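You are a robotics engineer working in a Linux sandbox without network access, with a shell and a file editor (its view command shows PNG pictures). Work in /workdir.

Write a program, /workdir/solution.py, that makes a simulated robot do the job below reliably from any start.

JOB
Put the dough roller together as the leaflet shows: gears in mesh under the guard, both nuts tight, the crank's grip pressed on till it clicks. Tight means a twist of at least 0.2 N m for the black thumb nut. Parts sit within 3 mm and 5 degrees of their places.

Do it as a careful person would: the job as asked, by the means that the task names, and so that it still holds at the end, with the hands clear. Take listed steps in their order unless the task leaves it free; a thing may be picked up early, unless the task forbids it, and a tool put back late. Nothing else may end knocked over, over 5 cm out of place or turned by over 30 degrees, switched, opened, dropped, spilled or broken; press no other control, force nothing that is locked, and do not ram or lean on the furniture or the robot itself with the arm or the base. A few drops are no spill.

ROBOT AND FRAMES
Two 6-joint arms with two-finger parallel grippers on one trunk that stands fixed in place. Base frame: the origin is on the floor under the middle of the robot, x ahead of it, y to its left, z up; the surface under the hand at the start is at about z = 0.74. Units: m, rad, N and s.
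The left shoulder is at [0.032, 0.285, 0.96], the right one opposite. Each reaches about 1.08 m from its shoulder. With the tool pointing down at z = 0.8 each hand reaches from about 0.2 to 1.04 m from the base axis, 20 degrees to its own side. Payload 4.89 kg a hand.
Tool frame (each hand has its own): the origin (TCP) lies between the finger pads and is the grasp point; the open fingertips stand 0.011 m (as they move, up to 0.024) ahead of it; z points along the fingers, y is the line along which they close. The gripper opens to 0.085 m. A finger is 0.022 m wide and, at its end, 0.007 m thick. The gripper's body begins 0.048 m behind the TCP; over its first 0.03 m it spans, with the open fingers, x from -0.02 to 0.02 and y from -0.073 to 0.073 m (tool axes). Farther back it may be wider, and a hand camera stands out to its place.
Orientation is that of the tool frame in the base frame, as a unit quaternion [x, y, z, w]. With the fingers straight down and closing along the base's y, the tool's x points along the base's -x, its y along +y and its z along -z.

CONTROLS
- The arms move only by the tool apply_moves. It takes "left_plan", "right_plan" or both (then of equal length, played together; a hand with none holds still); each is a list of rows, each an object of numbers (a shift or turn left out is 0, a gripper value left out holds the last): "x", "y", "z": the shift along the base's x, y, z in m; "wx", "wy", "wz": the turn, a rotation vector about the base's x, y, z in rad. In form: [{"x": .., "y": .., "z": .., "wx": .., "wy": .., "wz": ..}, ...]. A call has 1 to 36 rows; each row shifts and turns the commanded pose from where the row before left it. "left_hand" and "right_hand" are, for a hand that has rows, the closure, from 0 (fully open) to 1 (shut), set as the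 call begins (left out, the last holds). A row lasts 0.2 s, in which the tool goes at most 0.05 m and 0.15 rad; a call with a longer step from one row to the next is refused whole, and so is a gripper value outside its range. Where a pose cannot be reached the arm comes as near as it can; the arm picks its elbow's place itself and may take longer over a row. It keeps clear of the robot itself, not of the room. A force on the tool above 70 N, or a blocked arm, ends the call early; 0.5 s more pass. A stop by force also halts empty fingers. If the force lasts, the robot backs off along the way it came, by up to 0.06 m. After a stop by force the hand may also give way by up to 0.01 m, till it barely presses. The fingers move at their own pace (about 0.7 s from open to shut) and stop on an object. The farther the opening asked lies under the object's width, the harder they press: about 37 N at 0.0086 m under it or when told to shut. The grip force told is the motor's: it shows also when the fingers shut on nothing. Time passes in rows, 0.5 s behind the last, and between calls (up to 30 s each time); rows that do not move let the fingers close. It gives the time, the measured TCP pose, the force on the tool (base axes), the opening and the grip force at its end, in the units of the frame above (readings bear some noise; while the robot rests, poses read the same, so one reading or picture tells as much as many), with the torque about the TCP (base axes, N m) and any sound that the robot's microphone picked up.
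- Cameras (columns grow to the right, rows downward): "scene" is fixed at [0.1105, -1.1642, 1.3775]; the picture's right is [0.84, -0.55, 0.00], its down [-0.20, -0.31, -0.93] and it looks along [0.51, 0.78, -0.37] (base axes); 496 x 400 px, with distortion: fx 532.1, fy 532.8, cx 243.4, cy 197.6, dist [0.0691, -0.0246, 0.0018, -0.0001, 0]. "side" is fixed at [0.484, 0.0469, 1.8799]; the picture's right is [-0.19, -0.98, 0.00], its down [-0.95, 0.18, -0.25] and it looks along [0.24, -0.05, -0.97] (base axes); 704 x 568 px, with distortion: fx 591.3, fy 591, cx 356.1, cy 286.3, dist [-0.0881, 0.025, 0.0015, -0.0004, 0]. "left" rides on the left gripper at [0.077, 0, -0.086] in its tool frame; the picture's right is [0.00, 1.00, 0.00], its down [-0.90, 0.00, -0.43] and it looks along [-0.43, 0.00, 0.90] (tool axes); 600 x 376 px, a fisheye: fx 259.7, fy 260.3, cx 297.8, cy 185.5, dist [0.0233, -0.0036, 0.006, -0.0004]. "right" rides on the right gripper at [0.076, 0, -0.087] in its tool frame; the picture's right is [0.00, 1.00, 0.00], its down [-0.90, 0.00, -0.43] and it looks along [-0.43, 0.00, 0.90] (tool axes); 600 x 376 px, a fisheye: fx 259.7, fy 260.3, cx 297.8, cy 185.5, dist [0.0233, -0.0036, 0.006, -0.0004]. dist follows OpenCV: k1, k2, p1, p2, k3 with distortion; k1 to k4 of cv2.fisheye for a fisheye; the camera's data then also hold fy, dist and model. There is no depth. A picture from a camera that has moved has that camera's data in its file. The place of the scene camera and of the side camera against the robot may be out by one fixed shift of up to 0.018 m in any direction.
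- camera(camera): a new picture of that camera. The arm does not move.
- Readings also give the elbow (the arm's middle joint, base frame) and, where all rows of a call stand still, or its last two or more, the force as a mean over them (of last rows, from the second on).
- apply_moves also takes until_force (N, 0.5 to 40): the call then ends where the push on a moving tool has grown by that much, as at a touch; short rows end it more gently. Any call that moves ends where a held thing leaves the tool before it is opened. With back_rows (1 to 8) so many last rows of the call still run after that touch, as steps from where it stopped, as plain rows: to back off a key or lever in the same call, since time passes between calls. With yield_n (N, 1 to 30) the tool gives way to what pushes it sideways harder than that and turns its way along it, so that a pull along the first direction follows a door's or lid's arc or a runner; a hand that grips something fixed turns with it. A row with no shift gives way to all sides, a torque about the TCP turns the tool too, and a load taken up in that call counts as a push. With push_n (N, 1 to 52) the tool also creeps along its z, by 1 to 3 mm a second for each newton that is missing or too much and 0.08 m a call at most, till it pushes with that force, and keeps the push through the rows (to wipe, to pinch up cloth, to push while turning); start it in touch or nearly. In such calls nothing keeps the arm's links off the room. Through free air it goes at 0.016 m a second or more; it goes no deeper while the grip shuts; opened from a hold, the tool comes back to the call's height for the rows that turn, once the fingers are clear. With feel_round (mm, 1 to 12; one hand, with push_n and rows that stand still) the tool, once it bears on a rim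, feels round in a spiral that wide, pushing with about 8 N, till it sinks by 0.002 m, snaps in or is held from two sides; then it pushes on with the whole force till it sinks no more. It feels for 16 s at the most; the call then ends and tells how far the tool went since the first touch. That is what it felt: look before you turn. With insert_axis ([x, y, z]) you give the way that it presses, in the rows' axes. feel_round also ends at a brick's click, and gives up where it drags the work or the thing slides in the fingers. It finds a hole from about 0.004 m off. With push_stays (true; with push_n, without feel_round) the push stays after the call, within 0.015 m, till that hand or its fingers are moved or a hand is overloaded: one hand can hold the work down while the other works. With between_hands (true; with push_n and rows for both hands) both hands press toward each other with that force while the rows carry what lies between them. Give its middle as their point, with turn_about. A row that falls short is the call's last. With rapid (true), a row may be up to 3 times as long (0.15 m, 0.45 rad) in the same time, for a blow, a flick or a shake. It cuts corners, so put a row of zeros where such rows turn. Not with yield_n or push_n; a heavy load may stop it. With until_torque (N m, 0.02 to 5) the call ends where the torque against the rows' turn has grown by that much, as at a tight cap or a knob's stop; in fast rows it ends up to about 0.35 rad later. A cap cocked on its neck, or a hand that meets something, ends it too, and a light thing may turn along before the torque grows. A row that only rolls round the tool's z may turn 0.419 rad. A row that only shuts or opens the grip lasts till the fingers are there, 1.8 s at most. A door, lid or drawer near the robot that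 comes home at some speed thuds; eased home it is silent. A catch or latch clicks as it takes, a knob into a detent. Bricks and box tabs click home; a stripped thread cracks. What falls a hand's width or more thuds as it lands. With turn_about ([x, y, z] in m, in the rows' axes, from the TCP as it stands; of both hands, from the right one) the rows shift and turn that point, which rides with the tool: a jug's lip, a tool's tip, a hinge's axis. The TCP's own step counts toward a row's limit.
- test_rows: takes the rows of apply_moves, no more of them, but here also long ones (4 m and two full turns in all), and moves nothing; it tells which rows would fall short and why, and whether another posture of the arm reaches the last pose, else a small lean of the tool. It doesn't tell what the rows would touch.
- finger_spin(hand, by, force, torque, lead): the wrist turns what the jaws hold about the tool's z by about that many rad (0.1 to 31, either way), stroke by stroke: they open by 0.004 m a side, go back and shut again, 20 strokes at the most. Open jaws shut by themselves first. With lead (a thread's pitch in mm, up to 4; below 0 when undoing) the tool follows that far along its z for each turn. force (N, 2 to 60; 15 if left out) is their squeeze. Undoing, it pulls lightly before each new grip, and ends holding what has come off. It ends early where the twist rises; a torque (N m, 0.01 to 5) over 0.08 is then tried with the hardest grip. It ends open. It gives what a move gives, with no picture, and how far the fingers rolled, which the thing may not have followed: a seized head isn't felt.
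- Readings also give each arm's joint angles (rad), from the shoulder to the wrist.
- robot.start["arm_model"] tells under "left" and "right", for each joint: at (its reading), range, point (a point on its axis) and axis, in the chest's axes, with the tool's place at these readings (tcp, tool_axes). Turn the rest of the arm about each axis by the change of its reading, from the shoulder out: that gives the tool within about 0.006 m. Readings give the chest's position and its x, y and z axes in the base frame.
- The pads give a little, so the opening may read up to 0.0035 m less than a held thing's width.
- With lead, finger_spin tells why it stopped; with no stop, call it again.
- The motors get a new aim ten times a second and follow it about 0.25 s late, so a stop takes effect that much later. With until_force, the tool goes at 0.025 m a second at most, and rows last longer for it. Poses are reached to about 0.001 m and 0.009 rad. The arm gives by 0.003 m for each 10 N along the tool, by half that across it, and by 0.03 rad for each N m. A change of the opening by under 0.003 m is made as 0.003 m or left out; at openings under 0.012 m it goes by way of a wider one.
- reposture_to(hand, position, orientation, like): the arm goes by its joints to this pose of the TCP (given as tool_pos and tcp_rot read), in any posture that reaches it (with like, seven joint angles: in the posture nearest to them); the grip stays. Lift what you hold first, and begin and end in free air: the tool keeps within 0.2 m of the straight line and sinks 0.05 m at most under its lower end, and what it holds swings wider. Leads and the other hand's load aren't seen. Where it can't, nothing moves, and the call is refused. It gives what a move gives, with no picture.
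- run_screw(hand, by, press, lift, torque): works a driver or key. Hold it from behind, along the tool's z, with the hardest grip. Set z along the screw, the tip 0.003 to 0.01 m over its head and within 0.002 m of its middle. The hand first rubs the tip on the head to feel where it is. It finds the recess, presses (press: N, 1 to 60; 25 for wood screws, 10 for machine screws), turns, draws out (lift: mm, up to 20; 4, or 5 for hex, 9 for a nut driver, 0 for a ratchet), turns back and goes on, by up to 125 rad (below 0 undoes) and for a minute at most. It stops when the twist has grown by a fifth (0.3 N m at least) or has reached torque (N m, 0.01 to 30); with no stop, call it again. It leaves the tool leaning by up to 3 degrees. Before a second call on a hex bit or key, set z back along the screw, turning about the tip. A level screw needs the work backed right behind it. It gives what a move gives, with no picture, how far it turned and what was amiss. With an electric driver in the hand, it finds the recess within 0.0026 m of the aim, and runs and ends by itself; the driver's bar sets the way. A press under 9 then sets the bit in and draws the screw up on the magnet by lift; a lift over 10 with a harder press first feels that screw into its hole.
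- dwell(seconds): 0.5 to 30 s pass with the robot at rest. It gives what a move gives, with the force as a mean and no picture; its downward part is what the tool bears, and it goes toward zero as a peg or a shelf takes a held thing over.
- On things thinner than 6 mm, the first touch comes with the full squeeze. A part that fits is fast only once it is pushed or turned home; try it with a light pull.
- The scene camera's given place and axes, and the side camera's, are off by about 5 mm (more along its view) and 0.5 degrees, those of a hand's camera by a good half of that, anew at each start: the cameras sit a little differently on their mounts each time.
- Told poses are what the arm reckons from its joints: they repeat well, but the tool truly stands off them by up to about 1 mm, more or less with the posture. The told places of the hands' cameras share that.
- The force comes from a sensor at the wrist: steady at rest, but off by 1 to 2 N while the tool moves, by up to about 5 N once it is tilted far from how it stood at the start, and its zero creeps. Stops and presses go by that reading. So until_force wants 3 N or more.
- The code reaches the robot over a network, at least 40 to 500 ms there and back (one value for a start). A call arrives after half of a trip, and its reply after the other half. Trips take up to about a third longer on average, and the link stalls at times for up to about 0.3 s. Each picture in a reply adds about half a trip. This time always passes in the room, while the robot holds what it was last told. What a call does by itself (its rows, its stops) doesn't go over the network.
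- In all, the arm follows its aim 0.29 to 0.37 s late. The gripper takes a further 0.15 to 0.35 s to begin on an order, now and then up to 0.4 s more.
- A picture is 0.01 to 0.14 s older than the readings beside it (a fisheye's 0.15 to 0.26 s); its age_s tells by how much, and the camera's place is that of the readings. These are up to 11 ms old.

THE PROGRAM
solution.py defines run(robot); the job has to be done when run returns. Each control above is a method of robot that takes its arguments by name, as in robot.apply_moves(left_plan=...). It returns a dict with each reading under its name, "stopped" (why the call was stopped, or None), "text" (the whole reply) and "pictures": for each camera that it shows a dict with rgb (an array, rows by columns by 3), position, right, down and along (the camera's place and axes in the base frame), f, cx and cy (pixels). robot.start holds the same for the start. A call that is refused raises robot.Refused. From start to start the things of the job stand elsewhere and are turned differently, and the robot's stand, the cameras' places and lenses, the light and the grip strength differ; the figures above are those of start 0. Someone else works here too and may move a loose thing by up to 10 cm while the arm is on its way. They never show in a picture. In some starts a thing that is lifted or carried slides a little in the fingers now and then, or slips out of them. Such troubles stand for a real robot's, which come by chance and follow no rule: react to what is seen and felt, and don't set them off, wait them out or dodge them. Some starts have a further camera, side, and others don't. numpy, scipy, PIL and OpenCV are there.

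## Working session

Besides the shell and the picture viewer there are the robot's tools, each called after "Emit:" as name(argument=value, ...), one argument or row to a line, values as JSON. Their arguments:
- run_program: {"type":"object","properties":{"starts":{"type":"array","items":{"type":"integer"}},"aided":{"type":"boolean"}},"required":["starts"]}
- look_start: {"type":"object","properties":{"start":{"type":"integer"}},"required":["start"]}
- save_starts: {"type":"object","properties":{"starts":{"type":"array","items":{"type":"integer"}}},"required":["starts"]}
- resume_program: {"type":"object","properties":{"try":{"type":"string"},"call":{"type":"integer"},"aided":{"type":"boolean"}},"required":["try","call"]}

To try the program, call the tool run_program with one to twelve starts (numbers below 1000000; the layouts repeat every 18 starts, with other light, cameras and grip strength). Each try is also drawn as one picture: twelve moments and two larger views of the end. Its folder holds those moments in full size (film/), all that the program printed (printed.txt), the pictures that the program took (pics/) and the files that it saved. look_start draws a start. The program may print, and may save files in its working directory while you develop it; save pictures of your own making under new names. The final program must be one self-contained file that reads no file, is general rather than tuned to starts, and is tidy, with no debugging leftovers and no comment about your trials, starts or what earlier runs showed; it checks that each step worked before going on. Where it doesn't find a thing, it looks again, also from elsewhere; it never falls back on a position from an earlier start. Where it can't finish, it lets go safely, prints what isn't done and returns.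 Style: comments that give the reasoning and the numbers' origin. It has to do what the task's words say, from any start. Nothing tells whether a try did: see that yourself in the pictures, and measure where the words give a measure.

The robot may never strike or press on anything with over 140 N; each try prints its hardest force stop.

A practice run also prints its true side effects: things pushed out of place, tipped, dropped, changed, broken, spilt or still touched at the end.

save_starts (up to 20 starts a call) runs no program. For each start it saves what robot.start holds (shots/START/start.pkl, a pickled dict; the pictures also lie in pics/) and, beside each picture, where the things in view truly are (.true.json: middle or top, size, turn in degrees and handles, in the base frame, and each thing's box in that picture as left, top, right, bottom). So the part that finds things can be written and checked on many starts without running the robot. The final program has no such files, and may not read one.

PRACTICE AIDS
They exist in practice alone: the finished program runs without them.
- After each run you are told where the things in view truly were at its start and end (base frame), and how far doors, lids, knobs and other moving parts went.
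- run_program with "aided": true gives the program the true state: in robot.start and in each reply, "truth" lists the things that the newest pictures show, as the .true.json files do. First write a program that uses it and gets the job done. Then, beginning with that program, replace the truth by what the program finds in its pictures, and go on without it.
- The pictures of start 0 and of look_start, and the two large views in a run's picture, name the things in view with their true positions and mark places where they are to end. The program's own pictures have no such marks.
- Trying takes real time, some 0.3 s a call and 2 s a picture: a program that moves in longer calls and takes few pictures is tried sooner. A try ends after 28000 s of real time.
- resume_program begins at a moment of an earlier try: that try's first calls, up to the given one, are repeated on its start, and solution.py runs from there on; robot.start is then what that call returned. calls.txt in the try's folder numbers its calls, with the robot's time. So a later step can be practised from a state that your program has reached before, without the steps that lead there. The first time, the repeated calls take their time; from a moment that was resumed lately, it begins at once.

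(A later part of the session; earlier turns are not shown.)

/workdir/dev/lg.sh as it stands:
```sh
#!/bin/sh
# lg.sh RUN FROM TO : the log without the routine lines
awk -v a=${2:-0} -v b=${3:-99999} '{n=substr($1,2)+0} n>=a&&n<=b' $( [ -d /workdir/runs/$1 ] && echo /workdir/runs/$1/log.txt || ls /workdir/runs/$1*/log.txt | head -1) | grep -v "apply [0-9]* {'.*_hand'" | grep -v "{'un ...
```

```bash
cd /workdir; for r in 89 93; do echo "== $r"; dev/lg.sh 034_start$r 0 99999 140 | awk '/STEP do crank t/{f=1} f' | grep -E "SETBACK|FIND|found|ASIDE|NUDGE|nudged|grab|set_down|SLID|STEP" | head -34; done
```

```text
== 89
[580] STEP do crank t=2031.4 cpu157
[590] grab left crank lean45 w23.9 play9 [ 0.71 0. 12.29]
[620] HELD 2 -9 36 SLID [-3.12 -0.06 -3.53 0.19 -8.59 0.19] 0.43 0.85
[643] HELD 2 10 37 SLID [-1.33 -0.06 -1.26 0.18 -3.78 0.09] 0.54 0.76
[644] SETBACK the crank has slid too far in the fingers < do fill fit_in enter line_up >
[644] set_down left [303.99 320.38 739.92]
[657] STEP do crank t=2229.8 cpu177
[668] grab left crank lean45 w23.9 play9 [ 2.83 0. 10.17]
[720] STEP do crank's grip t=2401.3 cpu191
[724] grab left crank grip lean11 w22.9 play9 [ 5.8 0. 36.45]
[812] grab right crank grip lean16 w22.9 play9 [ 8.69 0. 35.67]
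[826] grab right crank grip lean16 w22.9 play9 [ 8.69 0. 35.67]
[837] grab right crank grip lean16 w22.9 play9 [ 8.69 0. 35.67]
[847] STEP review t=2725.1 cpu213
== 93
[460] STEP do crank t=1671.2 cpu119
[470] grab right crank lean30 w23.9 play9 [2. 0. 9.54]
[502] STEP do crank's grip t=1788.1 cpu127
[506] grab right crank grip lean4 w22.9 play9 [ 6. 0. 38.]
[599] SETBACK the crank is not on its shaft < do fill fit_in enter line_up >
[599] set_down right [ 912.56 -401.19 748.82]
[611] STEP do crank's grip t=2035.2 cpu152
[625] grab right crank grip lean4 w22.9 play9 [ 6. 0. 38.]
[675] grab left crank grip lean18 w22.9 play9 [ 8.69 0. 35.67]
[688] STEP review t=2265.8 cpu162
```

```bash
cd /workdir; ls; ls src dev runs | head -120; wc -l src/*
```

```text
dev
pics
runs
shots
solution.py
src
start0
dev:
_e.py
build.sh
c0.py
cal8.pkl
cam.py
col.py
core.py
cover.py
d1.txt
d2.txt
debug.py
det.py
dry.py
dry_a.txt
dry_b.txt
e1.py
e2.py
ed.py
exp1.py
exp2.py
explore.py
fit1.pkl
fit1.py
fit2.pkl
fit2.py
held_019.pkl
held_020.pkl
hx.py
kin0.py
lg.sh
lib0.py
lv.py
m.png
m2.png
m3.png
mock.py
ortho.py
plan.py
pm.py
rv.py
sh.py
side0.png
side1.png
side2.png
src_017
src_019
src_020
src_021
src_024
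src_029
src_030
src_031
src_033
src_034
src_old
st0.pkl
st17.pkl
st3.pkl
stat.py
stop.py
survey_run.py
t.py
t1.py
t10.py
t11.py
t12.py
t13.py
t14.py
t15.py
t16.py
t17.py
t18.py
t2.py
t3.py
t4.py
t5.py
t6.py
t7.py
t9.py
tri.py
truth.py
x1.py
x2.py

runs:
002_start0
003_start0
004_start0
005_start0
005_start1
005_start2
005_start3
005_start4
005_start5
005_start6
005_start7
005_start8
006_start5
007_start13
007_start3
007_start5
007_start7
008_start13
008_start3
008_start5
008_start7
009_start1
009_start7
010_start7
011_start7
012_start7
013_start7
014_start7
015_start7
016_start7
017_start19
017_start2
017_start3
017_start5
   122 src/a_base.py
   157 src/b_shape.py
    35 src/c_grip.py
   207 src/d_view.py
   133 src/e_parts.py
   161 src/f_kinds.py
   172 src/g_kin.py
   103 src/h_arms.py
   243 src/i_find.py
   131 src/j_world.py
   248 src/k_mover.py
   175 src/l_plan.py
   321 src/m_eyes.py
   227 src/n_hands.py
   139 src/o_places.py
   193 src/p_site.py
   407 src/q_job.py
  3174 total
```

```bash
cd /workdir; cat src/n_hands.py
```

```text
# ---------------------------------------------------------------------------------------------
# Taking parts and setting them down
# ---------------------------------------------------------------------------------------------

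class Handler:
    """Takes parts, sets them down on free spots, and turns them over there where that is needed."""

    # The lightest touch that the wrist's sensor tells from its own error in motion.
    TOUCH = 5.0

    def __init__(self, arms, world, mover, eyes):
        self.arms, self.world, self.mover, self.eyes = arms, world, mover, eyes
        # For each hand, the number of the grasp that it last took.
        self.grasps = {}
        # For each hand, a list of the stop at which it last took something; empty if that had fallen there.
        self.origins = {}

    def guarded(self, hand, goal, step=0.005, force=TOUCH + 2):
        """A straight move that expects to meet nothing."""
        stopped = self.arms.slide(hand, goal, step, until_force=force)
        if stopped:
            raise Setback(stopped)

    def free_stops(self, thing, keep_out=()):
        """Stops for a thing on the few best free spots of the table, lying and turned every way."""
        world, kind, rests = self.world, thing.kind, thing.kind.rests
        items = world.items(thing)
        x, y = np.meshgrid(*(np.arange(low, high, 0.02) for low, high in zip(*world.AREA)))
        spots = np.c_[x.ravel(), y.ravel(), np.full(x.size, FLOOR)]
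        spots = spots[world.inland(spots) > 0.6 * kind.shape.radius]
        room = np.min([shape.distance(apply(inverse(T), spots + height * EZ))
                       for shape, T in [*items, *keep_out] for height in (0.004, 0.025)], 0)
        room -= np.linalg.norm(np.ptp(apply(rests[0], kind.shape.corners), axis=0)[:2]) / 2
        # Good spots leave room for a leaning hand, and lie where both arms reach with ease.
        tools = moved(np.tile(DOWN, (len(spots), 1, 1)), spots + 0.05 * EZ)
        reach = sum(np.minimum(strain(joints_for(hand, tools)), 1.5) for hand in HANDS)
        costs = np.where(room > 0.012, reach - 40 * np.minimum(room, 0.09)
                         + 3 * np.linalg.norm(spots[:, :2] - (0.55, 0), axis=1), np.inf)
        stops = []
        for _ in range(4):
            spot = spots[costs.argmin()]
            if np.isfinite(costs.min()):
                for rest in rests:
                    poses = []
                    for T in (shift(*spot) @ S @ rest for S in spun(EZ, 12)):
                        poses += [] if any(kind.alike(T, other) for other in poses) else [T]
                    stops += [Stop(kind, T, items).shun(self.mover.wariness) for T in poses]
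            costs[np.linalg.norm(spots - spot, axis=1) < 0.12] = np.inf
        return stops

    def plan(self, thing, start, goal):
        """The first carry of the best chain from start to the goal, or None."""
        _, chain = best_chain(start.shun(self.mover.wariness), goal.shun(self.mover.wariness),
                              lambda _: self.free_stops(thing))
        return chain[0] if chain else None

    def grab(self, hand, thing, j, play, alone=True):
        """Closes the hand on a thing with its grasp j, after a last look at it from just before."""
        arms, back = self.arms, shift(z=-Stop.RUN_IN)
        grasp, width = thing.kind.grasps[j], thing.kind.widths[j]
        if alone:
            self.mover.park(OTHER[hand])
        arms.open_to(hand, min(width + 2 * play, FULL_OPENING))
        self.mover.go(hand, thing.pose @ grasp @ back, alone)
        view, planned = self.mover.look(hand), thing.pose
        if thing is self.world.frame or thing.seat is not None:
            self.eyes.locate_frame(view)
        elif not self.eyes.measure(thing, [view], 3) or gap_between(thing.pose, planned)[1] > 25:
            self.mover.troubles.append(planned @ grasp)
            raise Setback(f"the {thing.kind.name} is not where it was")
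        tool = thing.pose @ grasp
        try:
            self.guarded(hand, tool @ back)
            self.guarded(hand, tool)
            arms.open_to(hand, 0)
            if not self._spans(hand, thing.kind.spans[j]) or arms.opening(hand) > width + 2 * MM:
                raise Setback(f"the hand has not got the {thing.kind.name}")
        except Setback:
            self.mover.troubles.append(tool)
            self.withdraw(hand, width + 2 * play)
            raise

    def withdraw(self, hand, opening):
        """Opens the hand and draws it back along its fingers."""
        self.mover.loads[hand] = None
        self.arms.open_to(hand, min(opening, FULL_OPENING))
        self.arms.slide(hand, self.arms.aim[hand] @ shift(z=-Stop.RUN_IN), 0.012)

    def take(self, thing, start, h, j):
        hand, kind = HANDS[h], thing.kind
        variant, play = start.choice(h, j)
        self.world.move(thing, variant)
        self.grab(hand, thing, j, play)
        # The fingers centre and square the part; along their pads it stays as far off as the arm was.
        x, _, z = (inverse(thing.pose @ kind.grasps[j]) @ self.arms.tool(hand))[:3, 3]
        self.mover.loads[hand] = thing, shift(-x, 0, -z) @ inverse(kind.grasps[j])
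        self.grasps[hand], self.origins[hand] = j, [] if thing.fallen else [start]
        thing.fallen, tool = False, self.arms.aim[hand]
        try:
            for by in start.way[::-1]:
                # The heaviest part weighs 5 N, and that counts as a push.
                self.guarded(hand, moved(tool, by), force=20)
        except Setback:
            if self.keeps(hand):
                # It has caught or turned in the fingers: it goes back, to be taken in another way.
                self.mover.troubles.append(tool)
                self.arms.slide(hand, tool, 0.005, until_force=self.TOUCH + 2)
                self.release(hand, play)
            raise

    def release(self, hand, play):
        thing, in_hand = self.mover.loads[hand]
        thing.pose = self.arms.tool(hand) @ in_hand
        self.withdraw(hand, thing.kind.widths[self.grasps[hand]] + 2 * play)

    def set_down(self, hand, stop):
        thing, in_hand = self.mover.loads[hand]
        T, play = stop.choice(HANDS.index(hand), self.grasps[hand])
        self.mover.go(hand, moved(T, stop.way[0]) @ inverse(in_hand))
        with contextlib.suppress(Setback):
            self.eyes.locate_held(hand, self.mover.look(hand))
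        tool = T @ inverse(self.mover.loads[hand][1])
        for by in stop.way:
            self.guarded(hand, moved(tool, by))
        self.arms.slide(hand, moved(tool, -0.004 * EZ), 0.0025, until_force=self.TOUCH)
        thing.fallen = not self.holds(hand)
        if not self.keeps(hand):
            raise Setback(f"the {thing.kind.name} has slipped")
        self.release(hand, play)
        thing.pose = T

    def set_aside(self, thing, keep_out):
        """Puts a part that is in the way on a free spot; tells whether there was one that it could be taken to."""
        self.eyes.inspect(thing)
        start = taking_stop(thing, self.world.items(thing)).shun(self.mover.wariness)
        _, chain = plan_carries(start, self.free_stops(thing, keep_out) or [start])
        if not chain or chain[0][1] is start:
            return False
        _, stop, h, j = chain[0]
        self.take(thing, start, h, j)
        self.set_down(HANDS[h], stop)
        self.eyes.inspect(thing)
        return True

    def _nudges(self, thing):
        """The ways to push a part that the hand has room for: cost, hand, the tool's start and its shift."""
        world, kind, items = self.world, thing.kind, self.world.items(thing)
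        points, obstacles = apply(thing.pose, kind.shape.corners), Obstacles(items)
        tips = Touch(list(nudging_tips(np.ptp(points[:, 2]) / MM)))
        for side in sideways(thing, items):
            ahead, way = unit(side), side + Touch.SHORT * MM * unit(side)
            behind = thing.middle + ((points - thing.middle) @ ahead).min() * ahead
            first = pose(axes_from(EZ, np.cross(EZ, ahead)), (*behind[:2], points[:, 2].min()))
            cost, chain = plan_carries(Stop(tips, first, world.items(), ()).shun(self.mover.wariness),
                                       [Stop(tips, moved(first, way), items, [-way])])
            if chain and world.inland(thing.middle + side) > min(0.03, world.inland(thing.middle)):
                # It should end where it can be taken, or at least with more room over it.
                cost += min(Stop(kind, moved(thing.pose, side), items).cheapest()[0], 12)
                cost -= 100 * obstacles.clearance(np.r_[thing.middle + side + 0.09 * EZ, 0.05])
                yield cost, HANDS[chain[0][2]], first @ tips.grasps[chain[0][3]], way

    def nudge(self, thing):
        """Pushes a part that the fingers cannot get round to a more open spot, with the shut fingertips."""
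        _, hand, tool, way = min(self._nudges(thing), key=lambda nudge: nudge[0], default=(None,) * 4)
        if hand is None:
            raise Setback(f"no hand can get at the {thing.kind.name}")
        self.mover.park(OTHER[hand])
        self.arms.open_to(hand, 0)
        self.mover.go(hand, tool @ shift(z=-Stop.RUN_IN))
        self.mover.troubles.append(tool)
        try:
            self.guarded(hand, tool)
            self.arms.slide(hand, moved(tool, way), 0.004, until_force=self.TOUCH + 3)
            thing.pose, thing.fallen = moved(thing.pose, (self.arms.tool(hand) - tool)[:3, 3]), True
            self.arms.slide(hand, tool, 0.008)
        finally:
            self.withdraw(hand, 0)

    def _spans(self, hand, width):
        """Whether the fingers are on something that wide. The pads give by up to 3.5 mm."""
        return bool(self.arms.opening(hand) > max(width - 4.5 * MM, width / 2))

    def holds(self, hand):
        """Whether the hand has a load, and still has it as it took it."""
        load = self.mover.loads[hand]
        slipped = "left the tool" in str(self.arms.reading["stopped"])
        return bool(load) and not slipped and self._spans(hand, load[0].kind.spans[self.grasps[hand]])

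    def keeps(self, hand):
        """Whether the hand has a load in any way: one that has slid may be caught again by a narrower part."""
        if self.mover.loads[hand] and not self.holds(hand):
            # The fingers may still be closing.
            self.arms.follow({hand: [self.arms.aim[hand]]}, rest=5)
        return bool(self.mover.loads[hand]) and self.arms.opening(hand) > 2 * MM

    def _resting_stops(self, hand):
        """The stops at which the held part can be let go: where it was taken, then the best free ones."""
        thing, h, j = self.mover.loads[hand][0], HANDS.index(hand), self.grasps[hand]
        origins = self.origins[hand] if self.holds(hand) else []
        for stop in origins + sorted(self.free_stops(thing), key=lambda stop: stop.best[h, j]):
            while np.isfinite(stop.best[h, j]) and not stop.settled(h, j):
                pass
            if np.isfinite(stop.best[h, j]):
                yield stop

    def empty_hands(self):
        """After a setback: sets down what is still held, and notes what has fallen."""
        for hand in HANDS:
            for stop in itertools.islice(self._resting_stops(hand), 4) if self.keeps(hand) else ():
                with contextlib.suppress(Setback):
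                    self.set_down(hand, stop)
                if not self.keeps(hand):
                    break
            if self.keeps(hand):
                raise Setback(f"the {self.mover.loads[hand][0].kind.name} cannot be set down")
            if self.mover.loads[hand]:
                thing, in_hand = self.mover.loads[hand]
                thing.pose, thing.fallen, self.mover.loads[hand] = self.arms.tool(hand) @ in_hand, True, None
                thing.pose = self.world.dropped(thing)

    def let_go(self, hand):
        """The last resort: lowers the held part right where it is until something bears it."""
        height = self.arms.aim[hand][2, 3] - FLOOR
        self.arms.slide(hand, moved(self.arms.aim[hand], -height * EZ), 0.004, until_force=self.TOUCH)
        self.release(hand, Stop.PLAYS[0])
```

```bash
cd /workdir; cat src/l_plan.py
```

```text
# ---------------------------------------------------------------------------------------------
# Choosing hands and grasps
# ---------------------------------------------------------------------------------------------

class Stop:
    """A pose at which a part is taken or let go, and what each grasp of each hand costs there.

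    Costs start as lower bounds from reach and lean. The slow test for room is made on demand."""

    # The open hand comes and goes along its fingers, over this length.
    RUN_IN = 0.045
    # The gap on either side between the open fingers and the part: the widest that fits is used.
    PLAYS = 0.009, 0.004

    def __init__(self, kind, T, items, way=(0.045 * EZ,), liking=None):
        """way holds the shifts from T that the part comes through, the farthest first. liking gives
        further costs of tool poses. The other arm is parked meanwhile."""
        self.kind, self.pose, self.items, self.way = kind, T, items, np.reshape(way, (-1, 3))
        tools = (T @ kind.turns)[:, None] @ kind.grasps
        # The wrist would meet the table at more than 65 degrees from the vertical.
        upright = -tools[..., 2, 2]
        costs = np.where(upright > 0.42, kind.grasp_costs + 3 * (1 - upright), np.inf)
        for width in np.unique(kind.widths):
            spheres = hand_spheres(width)
            lowest = (tools[..., 2, :3] @ spheres[:, :3].T - spheres[:, 3]).min(-1) + tools[..., 2, 3]
            costs[(kind.widths == width) & (lowest < FLOOR + MM)] = np.inf
        costs = costs + (liking(tools) if liking else 0)
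        self.costs = np.array([costs + strain(joints_for(hand, tools)) for hand in HANDS], np.float32)
        self.best, self.plays = self.costs.min(1), {}

    def shun(self, wariness):
        """Adds the costs that wariness gives for the tool poses; returns the stop."""
        self.costs += wariness((self.pose @ self.kind.turns)[:, None] @ self.kind.grasps)
        self.best = self.costs.min(1)
        return self

    def obstacles(self):
        return {hand: Obstacles(self.items, stout_spheres(OTHER[hand], PARKED)) for hand in HANDS}

    def only(self, hand, other_at=PARKED):
        """Leaves the stop to one hand, while the other arm is in that posture; returns the stop."""
        self.obstacles[hand] = Obstacles(self.items, stout_spheres(OTHER[hand], other_at))
        self.costs[HANDS.index(OTHER[hand])] = np.inf
        self.best = self.costs.min(1)
        return self

    def choice(self, h, j):
        """The cheapest variant of grasp j for hand h: the part's pose under its symmetry, and the play."""
        m = self.costs[h, :, j].argmin()
        return self.pose @ self.kind.turns[m], self.plays[h, m, j]

    def settled(self, h, j):
        """Whether the cost of this grasp is exact; if it is not, one more variant is tested."""
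        m = self.costs[h, :, j].argmin()
        if (h, m, j) in self.plays:
            return True
        tool = self.pose @ self.kind.turns[m] @ self.kind.grasps[j]
        cost, self.plays[h, m, j] = self._crowding(HANDS[h], tool, self.kind.widths[j])
        self.costs[h, m, j] += cost
        self.best[h, j] = self.costs[h, :, j].min()
        return False

    def _crowding(self, hand, tool, width):
        obstacles = self.obstacles[hand]
        corners = np.r_[self.way, np.zeros((1, 3))]
        shifts = np.concatenate([np.linspace(a, b, 3, endpoint=False) for a, b in zip(corners, corners[1:])]
                                + [corners[-1:]])
        carried = np.array([moved(tool, by) for by in shifts])
        backed = np.array([tool @ shift(z=-back) for back in np.linspace(0, self.RUN_IN, 4)])
        gap = obstacles.clearance(placed(carried, hand_spheres(width)))
        if gap > MM and obstacles.arm_clearance(hand, joints_for(hand, np.r_[carried[::3], backed[-1:]])) > 0.012:
            for play in self.PLAYS:
                open_gap = obstacles.clearance(placed(backed, hand_spheres(width + 2 * play)))
                if open_gap > (3 * MM if play > self.PLAYS[-1] else MM):
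                    return 2 * (1 - ramp(min(gap, open_gap), 0, 7 * MM)) ** 2 + 0.3 * (play < self.PLAYS[0]), play
        return np.inf, 0.0

    def cheapest(self):
        """The cost, hand and grasp of the best way to hold the part here."""
        while True:
            h, j = np.unravel_index(self.best.argmin(), self.best.shape)
            if not np.isfinite(self.best[h, j]) or self.settled(h, j):
                return self.best[h, j], h, j


def passes(thing, items, shifts):
    """Whether a thing can go through these shifts. It may pass as close to the items as it lies, but no closer."""
    points = apply(thing.pose, np.r_[thing.kind.spheres[:, :3], thing.kind.patches[0][1]])
    swept = (points + np.reshape(shifts, (-1, 1, 3))).reshape(-1, 3)
    for shape, T in items:
        if np.linalg.norm(apply(T, shape.middle) - thing.middle) < shape.radius + thing.kind.shape.radius + 0.1:
            now, then = (shape.distance(apply(inverse(T), cloud)).min() for cloud in (points, swept))
            if then < min(now - MM, 2 * MM):
                return False
    return True


def sideways(thing, items):
    """The level shifts by which a thing could slide, the short ones first."""
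    for reach, S in itertools.product((0.025, 0.05), spun(EZ, 12)):
        if passes(thing, items, np.linspace(0, reach * S[:3, 0], 12) + MM * EZ):
            yield reach * S[:3, 0]


def taking_stop(thing, items):
    """The stop at which a loose part is taken: straight up, unless it has to be drawn from under something."""
    rise = np.linspace(0.004, 0.08, 20)[:, None] * EZ
    for side in () if passes(thing, items, rise) else sideways(thing, items):
        if passes(thing, items, side + rise):
            stop = Stop(thing.kind, thing.pose, items, [side + Stop.RUN_IN * EZ, side + MM * EZ])
            if np.isfinite(stop.cheapest()[0]):
                return stop
    return Stop(thing.kind, thing.pose, items)


class Touch:
    """Poses from which the shut fingertips can push on something, in the form of a kind's grasps."""

    # They stand this far (mm) short of the touch.
    SHORT = 5

    def __init__(self, tips):
        self.grasps, self.turns = np.array(tips) @ shift(z=-finger_lead(0)), np.eye(4)[None]
        self.widths = self.grasp_costs = np.zeros(len(tips))


def nudging_tips(tall):
    """Fingertips that lean every way, just behind a thing that begins at the origin, along x, and is so tall (mm)."""
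    end = MM * np.array(list(itertools.product((-11, 11), (-9.5, 9.5), (0, -8))))
    for height, lean, roll in itertools.product((3, 0.35 * tall, 0.7 * tall), (0, 20, 40, 58), range(0, 360, 90)):
        for side in range(0, 360 if lean else 90, 45):
            tip = turn(EZ, side) @ turn(EY, lean) @ DOWN @ turn(EZ, roll)
            x, _, z = apply(tip, end).T / MM
            yield at(-x.max() - Touch.SHORT, 0, height - z.min()) @ tip


# Setting a part down and taking it anew is worth this much awkwardness.
REGRASP_COST = 6.0


def plan_carries(start, goals, waysides=(), most=3):
    """The cheapest chain of carries from start to one of the goals, by way of the wayside stops.
    Returns its cost and a list of (from, to, hand, grasp), which is empty if there is no chain."""
    stops = [*goals, *waysides]
    table = np.array([stop.best for stop in stops]).reshape(len(stops), -1)
    while True:
        # rests[k] holds, for each stop, the cost from there on with at most k more carries.
        rests = [np.where(np.arange(len(stops)) < len(goals), 0, np.inf)]
        for _ in range(most - 1 if waysides else 0):
            onward = (table + (table + rests[-1][:, None]).min(0)).min(1) + REGRASP_COST
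            rests.append(np.minimum(rests[0], onward))
        chain, here, total = [], start, None
        for rest in rests[::-1]:
            costs = here.best.ravel() + table + rest[:, None]
            k, grasp = np.unravel_index(costs.argmin(), costs.shape)
            total = costs[k, grasp] if total is None else total
            if not np.isfinite(total):
                return total, []
            chain.append((here, stops[k], *np.unravel_index(grasp, here.best.shape)))
            here = stops[k]
            if k < len(goals):
                break
        if all(stop.settled(h, j) for *ends, h, j in chain for stop in ends):
            return total, chain
        for _, stop, _, _ in chain:
            table[stops.index(stop)] = stop.best.ravel()


def best_chain(start, goal, waysides):
    """The same for one goal. waysides(kind) gives the wayside stops; it is only asked if they might help."""
    cost, chain = plan_carries(start, [goal])
    return (cost, chain) if cost < 1.5 * REGRASP_COST else plan_carries(start, [goal], waysides(start.kind))
```

```bash
cd /workdir; cat src/q_job.py
```

```text
# ---------------------------------------------------------------------------------------------
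# The job
# ---------------------------------------------------------------------------------------------

class Job:
    ATTEMPTS = 12
    # The push (N) at which a loose fit counts as blocked or as seated. Parts slide in the fingers at 19 N.
    SEATING_FORCE = 8.0
    # Half as much again as the job asks for, as the wrist's reading errs by some hundredths (N m).
    NUT_TORQUE = 0.3
    # Push fits take up to 45 N, but the machine slides over the table at about 26 N unless it is held down.
    PRESSING_FORCE, HOLDING_FORCE = 50.0, 30.0
    # How far a part may be from its seat: what the job allows, less the error of the measurement.
    SEAT_DISTANCE, SEAT_ANGLE = 2.5 * MM, 4.0
    # The crank may hang so far (degrees) from straight down: at its grip that makes 2 mm.
    CRANK_ANGLE = 1.7

    def __init__(self, robot):
        self.arms, self.world = Arms(robot), World()
        self.kinds, self.mover = self.world.kinds, Mover(self.arms, self.world)
        self.eyes = Eyes(self.arms, self.world, self.mover)
        self.handler = Handler(self.arms, self.world, self.mover, self.eyes)
        self.places = leaflet_places(self.kinds)
        self.crank_place, self.grip_place = self.places[-2:]
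        self.tight_nuts = []
        # How far (degrees) the shaft lags behind the crank, from the play in the socket and in its seats.
        self.crank_lag = 6.0

    def fast(self, place):
        """Whether a part needs no more screwing or pressing. The grip is the only one that snaps."""
        if place is self.grip_place:
            return any("snap" in sound or "click" in sound for sound in self.arms.sounds)
        return place.kind is not self.kinds.nut or place in self.tight_nuts

    def undone(self):
        return [place.name + " (not fast)" * place.filled for place in self.places
                if not (place.filled and self.fast(place))]

    def work(self):
        self.prepare()
        self.persist(Siting(self.handler, self.places).arrange)
        for place in self.places:
            self.persist(self.do, place)
        self.persist(self.review)

    def finish(self):
        """Sets down what is still held, and takes the hands clear."""
        with contextlib.suppress(Setback):
            self.handler.empty_hands()
        for hand in HANDS:
            with contextlib.suppress(Setback):
                if self.handler.keeps(hand):
                    self.handler.let_go(hand)
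                self.mover.park(hand)

    def persist(self, step, *arguments):
        """Repeats a step after a setback, with empty hands and the frame measured anew."""
        used = 0
        while True:
            try:
                if used:
                    self.handler.empty_hands()
                    self.eyes.inspect(self.world.frame)
                return step(*arguments)
            except Setback as setback:
                used += setback.weight
                if used >= self.ATTEMPTS:
                    raise

    def prepare(self):
        for hand in HANDS:
            rise = max(0, Eyes.SURVEY_HEIGHT - self.arms.aim[hand][2, 3])
            self.arms.slide(hand, moved(self.arms.aim[hand], rise * EZ), 0.04)
        self.eyes.take_stock(self.eyes.get_bearings())

    def do(self, place):
        """One step of the leaflet, from wherever an earlier attempt has left it."""
        if place is self.grip_place and place.thing is not None:
            # The crank sits loosely on its hexagon, so a failed attempt with the grip may have taken it off.
            self.do(self.crank_place)
        hand = None if place.filled else self.fill(place)
        # The hand that has let go of a tall part sees it too steeply to tell how high it stands.
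        self.check(place, [self.mover.look(hand)] if hand and place.kind.shape.high[2] < 0.1 else [])
        if not self.fast(place):
            self.check(place, [self.mover.look(self.press_grip() if place is self.grip_place else self.tighten(place))])
        if not self.fast(place):
            if place.kind is self.kinds.nut:
                # So many turns would have taken it home: it is cocked or upside down, and has to come off.
                place.thing.seat, place.thing.fallen = None, True
            raise Setback(f"the {place.kind.name} is not fast")
        if place is self.grip_place:
            self.straighten()

    def review(self):
        """A last look at the parts that the nuts do not lock in, as a hand may have brushed them since."""
        kinds, views = self.kinds, self.eyes.views_of(self.world.frame, 3, 0.33, (40, 60))
        for place in self.places:
            if not place.filled:
                self.do(place)
            elif place.kind in (kinds.guard, kinds.table, kinds.crank, kinds.grip):
                self.check(place, views, assurance=0.5)

    def start_of(self, thing, place):
        """The stop at which a part is taken. One that is stuck on its way in comes out the same way."""
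        frame, items = self.world.frame.pose, self.world.items(thing)
        if thing is place.thing and place.engaged(frame):
            return Stop(thing.kind, thing.pose, items, (place.way - place.offset(frame)) @ frame[:3, :3].T)
        return taking_stop(thing, items)

    def fill(self, place):
        """Brings a part to its place, setting it down and taking it anew if need be. Returns the last hand, if any."""
        world = self.world
        if place is self.crank_place and not place.engaged(world.frame.pose):
            # The drive roller turns by some degrees as it settles into its seats.
            place.seat = crank_seat(self.eyes.hexagon_roll())
        if place.thing is None:
            goal = place.stop(world.frame.pose, world.items())
            place.thing = min((thing for thing in world.loose if thing.kind is place.kind),
                              key=lambda thing: plan_carries(self.start_of(thing, place), [goal])[0])
        thing = place.thing
        for _ in range(7):
            self.eyes.inspect(thing)
            if place is self.grip_place and place.engaged(world.frame.pose, place.rest + self.SEAT_DISTANCE):
                # It is on its pin after all, and a pull on it would take the crank off the shaft.
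                thing.seat, thing.fallen = inverse(world.frame.pose) @ thing.pose, False
                return None
            start, goal = self.start_of(thing, place), place.stop(world.frame.pose, world.items(thing))
            carry = self.handler.plan(thing, start, goal)
            if carry is None:
                self.make_room(thing, place)
                continue
            _, stop, h, j = carry
            self.handler.take(thing, start, h, j)
            if stop is goal:
                self.fit_in(place, HANDS[h], *goal.choice(h, j))
                return HANDS[h]
            self.handler.set_down(HANDS[h], stop)
        raise Setback(f"the {thing.kind.name} does not come to lie as it should")

    def make_room(self, thing, place):
        """Sets aside a loose part that bars this one's way to its place. If there is none, or none
        that can be set aside, the part itself is pushed to a more open spot."""
        world, frame = self.world, self.world.frame.pose
        spots = np.array([thing.middle, (frame @ place.seat)[:3, 3]])[:, :2]
        gaps = {other: np.linalg.norm(spots - other.middle[:2], axis=1).min() - other.kind.shape.radius
                for other in world.loose if other is not thing}
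        near = [other for other in sorted(gaps, key=gaps.get) if gaps[other] < 0.2]
        room = Shape([box(-120, 120, -120, 120, 0, 100)], step=500)
        for count, other in enumerate(near, 1):
            items = world.items(thing, *near[:count])
            if self.handler.plan(thing, taking_stop(thing, items), place.stop(frame, items)):
                if self.handler.set_aside(other, [(room, shift(x, y, FLOOR)) for x, y in spots]):
                    return
                break
        self.handler.nudge(thing)

    def fit_in(self, place, hand, target, play):
        """Lines the held part up by sight, puts it home and lets go."""
        # The variant of the seat, under the part's symmetry, that the plan chose.
        variant = inverse(self.world.frame.pose @ place.seat) @ target

        def tool_for(off, twist=offset()):
            seat = moved(twisted(place.seat, twist), off)
            return self.world.frame.pose @ seat @ variant @ inverse(self.mover.loads[hand][1])

        self.mover.go(hand, tool_for(place.way[0]))
        self.arms.sounds.clear()
        try:
            self.line_up(place, hand, functools.partial(tool_for, place.way[0]), tool_for(0))
            self.handler.guarded(hand, tool_for(place.way[1]))
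            self.enter(place, hand, tool_for)
        except Setback:
            if self.handler.keeps(hand):
                self.mover.troubles.append(tool_for(0))
                self.back_out(place, hand)
            raise
        try:
            self.mover.park(OTHER[hand])
            if place.kind is self.kinds.nut:
                self.screw(place, hand)
            if place is self.crank_place:
                view = self.mover.look(hand)
                self.eyes.locate_frame(view)
                self.follow_crank(view)
                self.mover.loads[hand] = place.thing, inverse(view.tool) @ place.thing.pose
                self.hang_crank(hand)
        finally:
            self.handler.release(hand, play)
            place.thing.seat = inverse(self.world.frame.pose) @ place.thing.pose

    def back_out(self, place, hand):
        """Draws a held part straight off its place, far enough that no end of it stays caught if it has swung."""
        thing, in_hand = self.mover.loads[hand]
        frame, tool = self.world.frame.pose, self.arms.aim[hand]
        thing.pose = tool @ in_hand
        rest = max(place.way[0] @ place.out, place.way[-1] @ place.out + 0.025) - place.offset(frame) @ place.out
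        self.arms.slide(hand, moved(tool, max(rest, 0) * frame[:3, :3] @ place.out), 0.005)

    def line_up(self, place, hand, wanted, home, twice=False):
        """Measures frame and part in one picture, and moves the tool to the pose that wanted() then gives.
        The other hand may look too; it keeps clear of this one's way home."""
        for count in range(3):
            view = self.mover.look(hand)
            self.eyes.locate_frame(view)
            self.eyes.locate_held(hand, view, home, twice and count == 0)
            in_hand = self.mover.loads[hand][1]
            slide, swing = gap_between(in_hand @ place.kind.grasps[self.handler.grasps[hand]], np.eye(4))
            # Beyond this the pads have too little of it to push it home.
            if slide > 0.016 or swing > 15:
                raise Setback(f"the {place.kind.name} has slid too far in the fingers")
            if place is self.grip_place:
                self.follow_crank(view)
                if self.eyes.refutes(view, self.crank_place.thing):
                    raise Setback("the crank is not on its shaft")
            corners = apply(in_hand, place.kind.shape.corners)
            miss = np.abs(apply(wanted(), corners) - apply(view.tool, corners)).max()
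            stopped = miss > 0.25 * MM and self.arms.settle(hand, wanted(), corners[:, 2].max())
            if stopped:
                raise Setback(stopped)
            if miss < 2 * MM:
                return

    def enter(self, place, hand, tool_for):
        """Feels the part in from the last point of its way. Where it is blocked, it looks from the
        side too, and then tries beside. Level fits lie across the own camera's view, so they always do."""
        for count, twist in enumerate(itertools.chain([offset()] * 2, itertools.islice(place.tries, 8))):
            self.line_up(place, hand, functools.partial(tool_for, place.way[-1], twist), tool_for(0),
                         twice=count > 0 or place.out[2] < 0.5)
            self.arms.slide(hand, tool_for(-3 * MM * place.out, twist), 1 * MM, until_force=self.SEATING_FORCE)
            if not self.handler.holds(hand):
                raise Setback(f"the {place.kind.name} has slipped")
            # The arm gives under the push, and the stop leaves the tool where it barely presses.
            short = (self.arms.tool(hand) - tool_for(0, twist))[:3, 3] @ self.world.frame.pose[:3, :3] @ place.out
            L('  enter', twist[:4] * 1e3, round(short * 1e3, 1))  #DBG
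            if short < place.rest + self.SEAT_DISTANCE:
                return
            # Somewhat farther back than before, as the part may have swung in the fingers.
            self.arms.slide(hand, tool_for(place.way[-1] + 0.01 * place.out, twist), 0.004)
        raise Setback(f"the {place.kind.name} does not go in")

    def screw(self, place, hand):
        """Runs a nut down its stud until it is tight. One call of the control makes up to five turns."""
        for _ in range(6):
            stopped = self.arms.call("finger_spin", [hand], hand=hand, by=31, lead=1.0, torque=self.NUT_TORQUE)
            L('  screw', (inverse(self.world.frame.pose @ place.seat) @ self.arms.tool(hand) @ self.mover.loads[hand][1])[:3, 3] * 1e3)  #DBG
            if "rose to the torque" in str(stopped):
                self.tight_nuts.append(place)
            if stopped:
                break
        self.mover.loads[hand] = place.thing, inverse(self.arms.tool(hand)) @ self.world.frame.pose @ place.seat

    @contextlib.contextmanager
    def gripping(self, place):
        """For as long as this lasts, a hand holds a fitted part where it sits."""
        thing, liking = place.thing, functools.partial(place.liking, self.world.frame.pose)
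        stop = Stop(thing.kind, thing.pose, self.world.items(thing), (), liking).shun(self.mover.wariness)
        cost, h, j = stop.cheapest()
        if not np.isfinite(cost):
            raise Setback(f"no hand can turn the {thing.kind.name}")
        self.handler.take(thing, stop, h, j)
        try:
            yield HANDS[h]
        finally:
            self.handler.release(HANDS[h], stop.choice(h, j)[1])
            self.world.move(thing, thing.pose)

    def tighten(self, place):
        """Goes on with a nut that is on its stud but not yet tight. Returns the hand."""
        with self.gripping(place) as hand:
            self.screw(place, hand)
        return hand

    def note_roll(self, roll):
        """Notes how far (degrees) the crank is turned from hanging straight down, which sets the grip's place too."""
        crank, grip = self.crank_place, self.grip_place
        crank.seat, grip.seat = crank_seat(roll), crank_seat(roll) @ GRIP_ON_CRANK
        self.world.move(crank.thing, self.world.frame.pose @ crank.seat)

    def follow_crank(self, view):
        self.note_roll(self.eyes.crank_roll(self.crank_place.thing, view))

    def hang_crank(self, hand):
        """Turns the crank, and the rollers with it, until it hangs straight down as in the leaflet."""
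        frame, tool, roll = self.world.frame.pose, self.arms.aim[hand], roll_of(self.crank_place.seat)
        if abs(roll) > self.CRANK_ANGLE:
            beyond = -roll - self.crank_lag * np.sign(roll)
            turns = np.r_[np.linspace(0, beyond, 15), np.linspace(beyond, -roll, 4)]
            self.arms.follow({hand: [frame @ round_drive(by) @ inverse(frame) @ tool for by in turns]})
            self.note_roll(0)
            # Turning may work the crank off its hexagon by a millimetre or two.
            self.arms.slide(hand, moved(self.arms.aim[hand], 3 * MM * frame[:3, 0]), MM, until_force=self.SEATING_FORCE)

    def straighten(self):
        """The press may have turned the crank a little; it is turned back by its grip."""
        for _ in range(4):
            roll = roll_of(self.crank_place.seat)
            if abs(roll) > self.CRANK_ANGLE:
                with self.gripping(self.grip_place) as hand:
                    self.hang_crank(hand)
                self.check(self.grip_place, [self.mover.look(hand)])
                # What is left of the turn tells by how much the lag was misjudged.
                self.crank_lag = np.clip(self.crank_lag + np.sign(roll) * roll_of(self.crank_place.seat), 2, 12)

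    def check(self, place, views, assurance=0.0):
        """Makes sure that a part sits at its place. The views' evidence adds to the assurance
        that there already is: one clear view is enough, else more are taken from other sides."""
        thing, frame, expected = place.thing, self.world.frame, place.thing.seat
        allowed = self.SEAT_DISTANCE + (0 if self.fast(place) else place.rest)
        views, sightings = list(views), [(0.0, expected)]
        for count in range(len(views) + 4):
            if count == len(views):
                views.append(self.eyes.view_of_fitted(thing, views))
            self.eyes.locate_frame(views[count])
            # Once the grip is on, it shows the crank's turn far better than the thin arm does.
            if place is self.crank_place and not self.grip_place.filled:
                self.follow_crank(views[count])
            quality = self.eyes.locate_fitted(thing, views[count], place.likely_seats(expected)) / thing.kind.clarity
            if place is self.grip_place and quality > Eyes.SURE:
                _, y, z = apply(inverse(frame.pose @ DRIVE_SEAT), thing.middle)
                self.note_roll(np.degrees(np.arctan2(y, -z)))
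            distance, angle = thing.kind.misfit(thing.seat, place.seat)
            # A wrong pose still reaches a quality of about 0.3.
            if distance < allowed and angle < self.SEAT_ANGLE:
                assurance += max(0, quality - 0.3)
            else:
                assurance -= max(0, quality - 0.5)
                sightings.append((quality, thing.seat))
            if assurance > 0.6:
                return
            self.world.move(thing, frame.pose @ expected)
        quality, seat = max(sightings, key=lambda sighting: sighting[0])
        thing.pose, thing.seat, thing.fallen = frame.pose @ seat, None, quality < Eyes.SURE
        raise Setback(f"the {thing.kind.name} does not sit at its place")

    def pressing_poses(self):
        """The hand that pushes on the grip, its tool pose, and the other hand's on the machine, or None."""
        frame, items, plans = self.world.frame.pose, self.world.items(), []
        for hand in HANDS:
            push = pressing_stop(frame, self.grip_place.thing.pose, items).shun(self.mover.wariness).only(hand)
            cost, _, j = push.cheapest()
            if np.isfinite(cost):
                tool = push.pose @ PUSH.grasps[j]
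                hold = Stop(HOLD_DOWN, frame, items).shun(self.mover.wariness).only(OTHER[hand], joints_for(hand, tool))
                effort, _, k = hold.cheapest()
                plans.append((cost + min(effort, 10), hand, tool, frame @ HOLD_DOWN.grasps[k] if effort < 10 else None))
        if not plans:
            raise Setback("no hand can push on the grip")
        return min(plans, key=lambda plan: plan[0])[1:]

    @contextlib.contextmanager
    def holding_down(self, hand, tool):
        """For as long as this lasts, the hand's shut fingertips press the machine to the table."""
        self.arms.open_to(hand, 0)
        self.mover.go(hand, tool @ shift(z=-Stop.RUN_IN), alone=False)
        try:
            self.handler.guarded(hand, tool)
            self.arms.follow({hand: [tool]}, rest=12, push_n=self.HOLDING_FORCE, push_stays=True)
            yield
        finally:
            self.handler.withdraw(hand, 0)
            self.arms.aim[hand] = self.arms.tool(hand)
            self.mover.park(hand)

    def press_grip(self):
        """Pushes on the grip's end with the shut fingertips, as their friction is too weak for
        the fit, in small steps until it has clicked. Returns the hand."""
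        arms, inward = self.arms, self.world.frame.pose[:3, 0]
        hand, tool, hold = self.pressing_poses()
        before = moved(tool, -PUSH_RUN * inward)
        self.mover.park(OTHER[hand])
        arms.open_to(hand, 0)
        self.mover.go(hand, before @ shift(z=-Stop.RUN_IN))
        try:
            self.handler.guarded(hand, before)
            with contextlib.nullcontext() if hold is None else self.holding_down(OTHER[hand], hold):
                idle = arms.force(hand)
                arms.slide(hand, moved(tool, 0.016 * inward), 1.5 * MM, until_force=6)
                # Each step adds some 2.5 N. Two more follow the click, to take the grip fully home.
                # The tool gives way by 5 mm at most; if it goes farther, the machine slides.
                touch, extra = arms.tool(hand), 2
                for _ in range(30):
                    L('  push', round((idle - arms.force(hand)) @ inward, 1), (arms.tool(hand) - tool)[:3, 3] @ self.world.frame.pose[:3, :3] * 1e3, arms.force(OTHER[hand]), self.fast(self.grip_place))  #DBG
                    extra -= self.fast(self.grip_place)
                    if (extra < 0 or (idle - arms.force(hand)) @ inward > self.PRESSING_FORCE
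                            or (arms.tool(hand) - touch)[:3, 3] @ inward > 0.012):
                        break
                    arms.slide(hand, moved(arms.aim[hand], 1.2 * MM * inward))
                arms.slide(hand, before, 0.004)
        finally:
            arms.slide(hand, before, 0.004)
            self.handler.withdraw(hand, 0.05)
        return hand


def run(robot):
    job = Job(robot)
    try:
        job.work()
    # The lookup and value errors are those of a picture or a plan with nothing usable in it.
    except (Setback, LookupError, ValueError) as reason:
        print(f"Stopped: {reason}. Not done: {', '.join(job.undone()) or 'the last look at the whole'}.")
    else:
        print("The dough roller is put together.")
    finally:
        job.finish()
```

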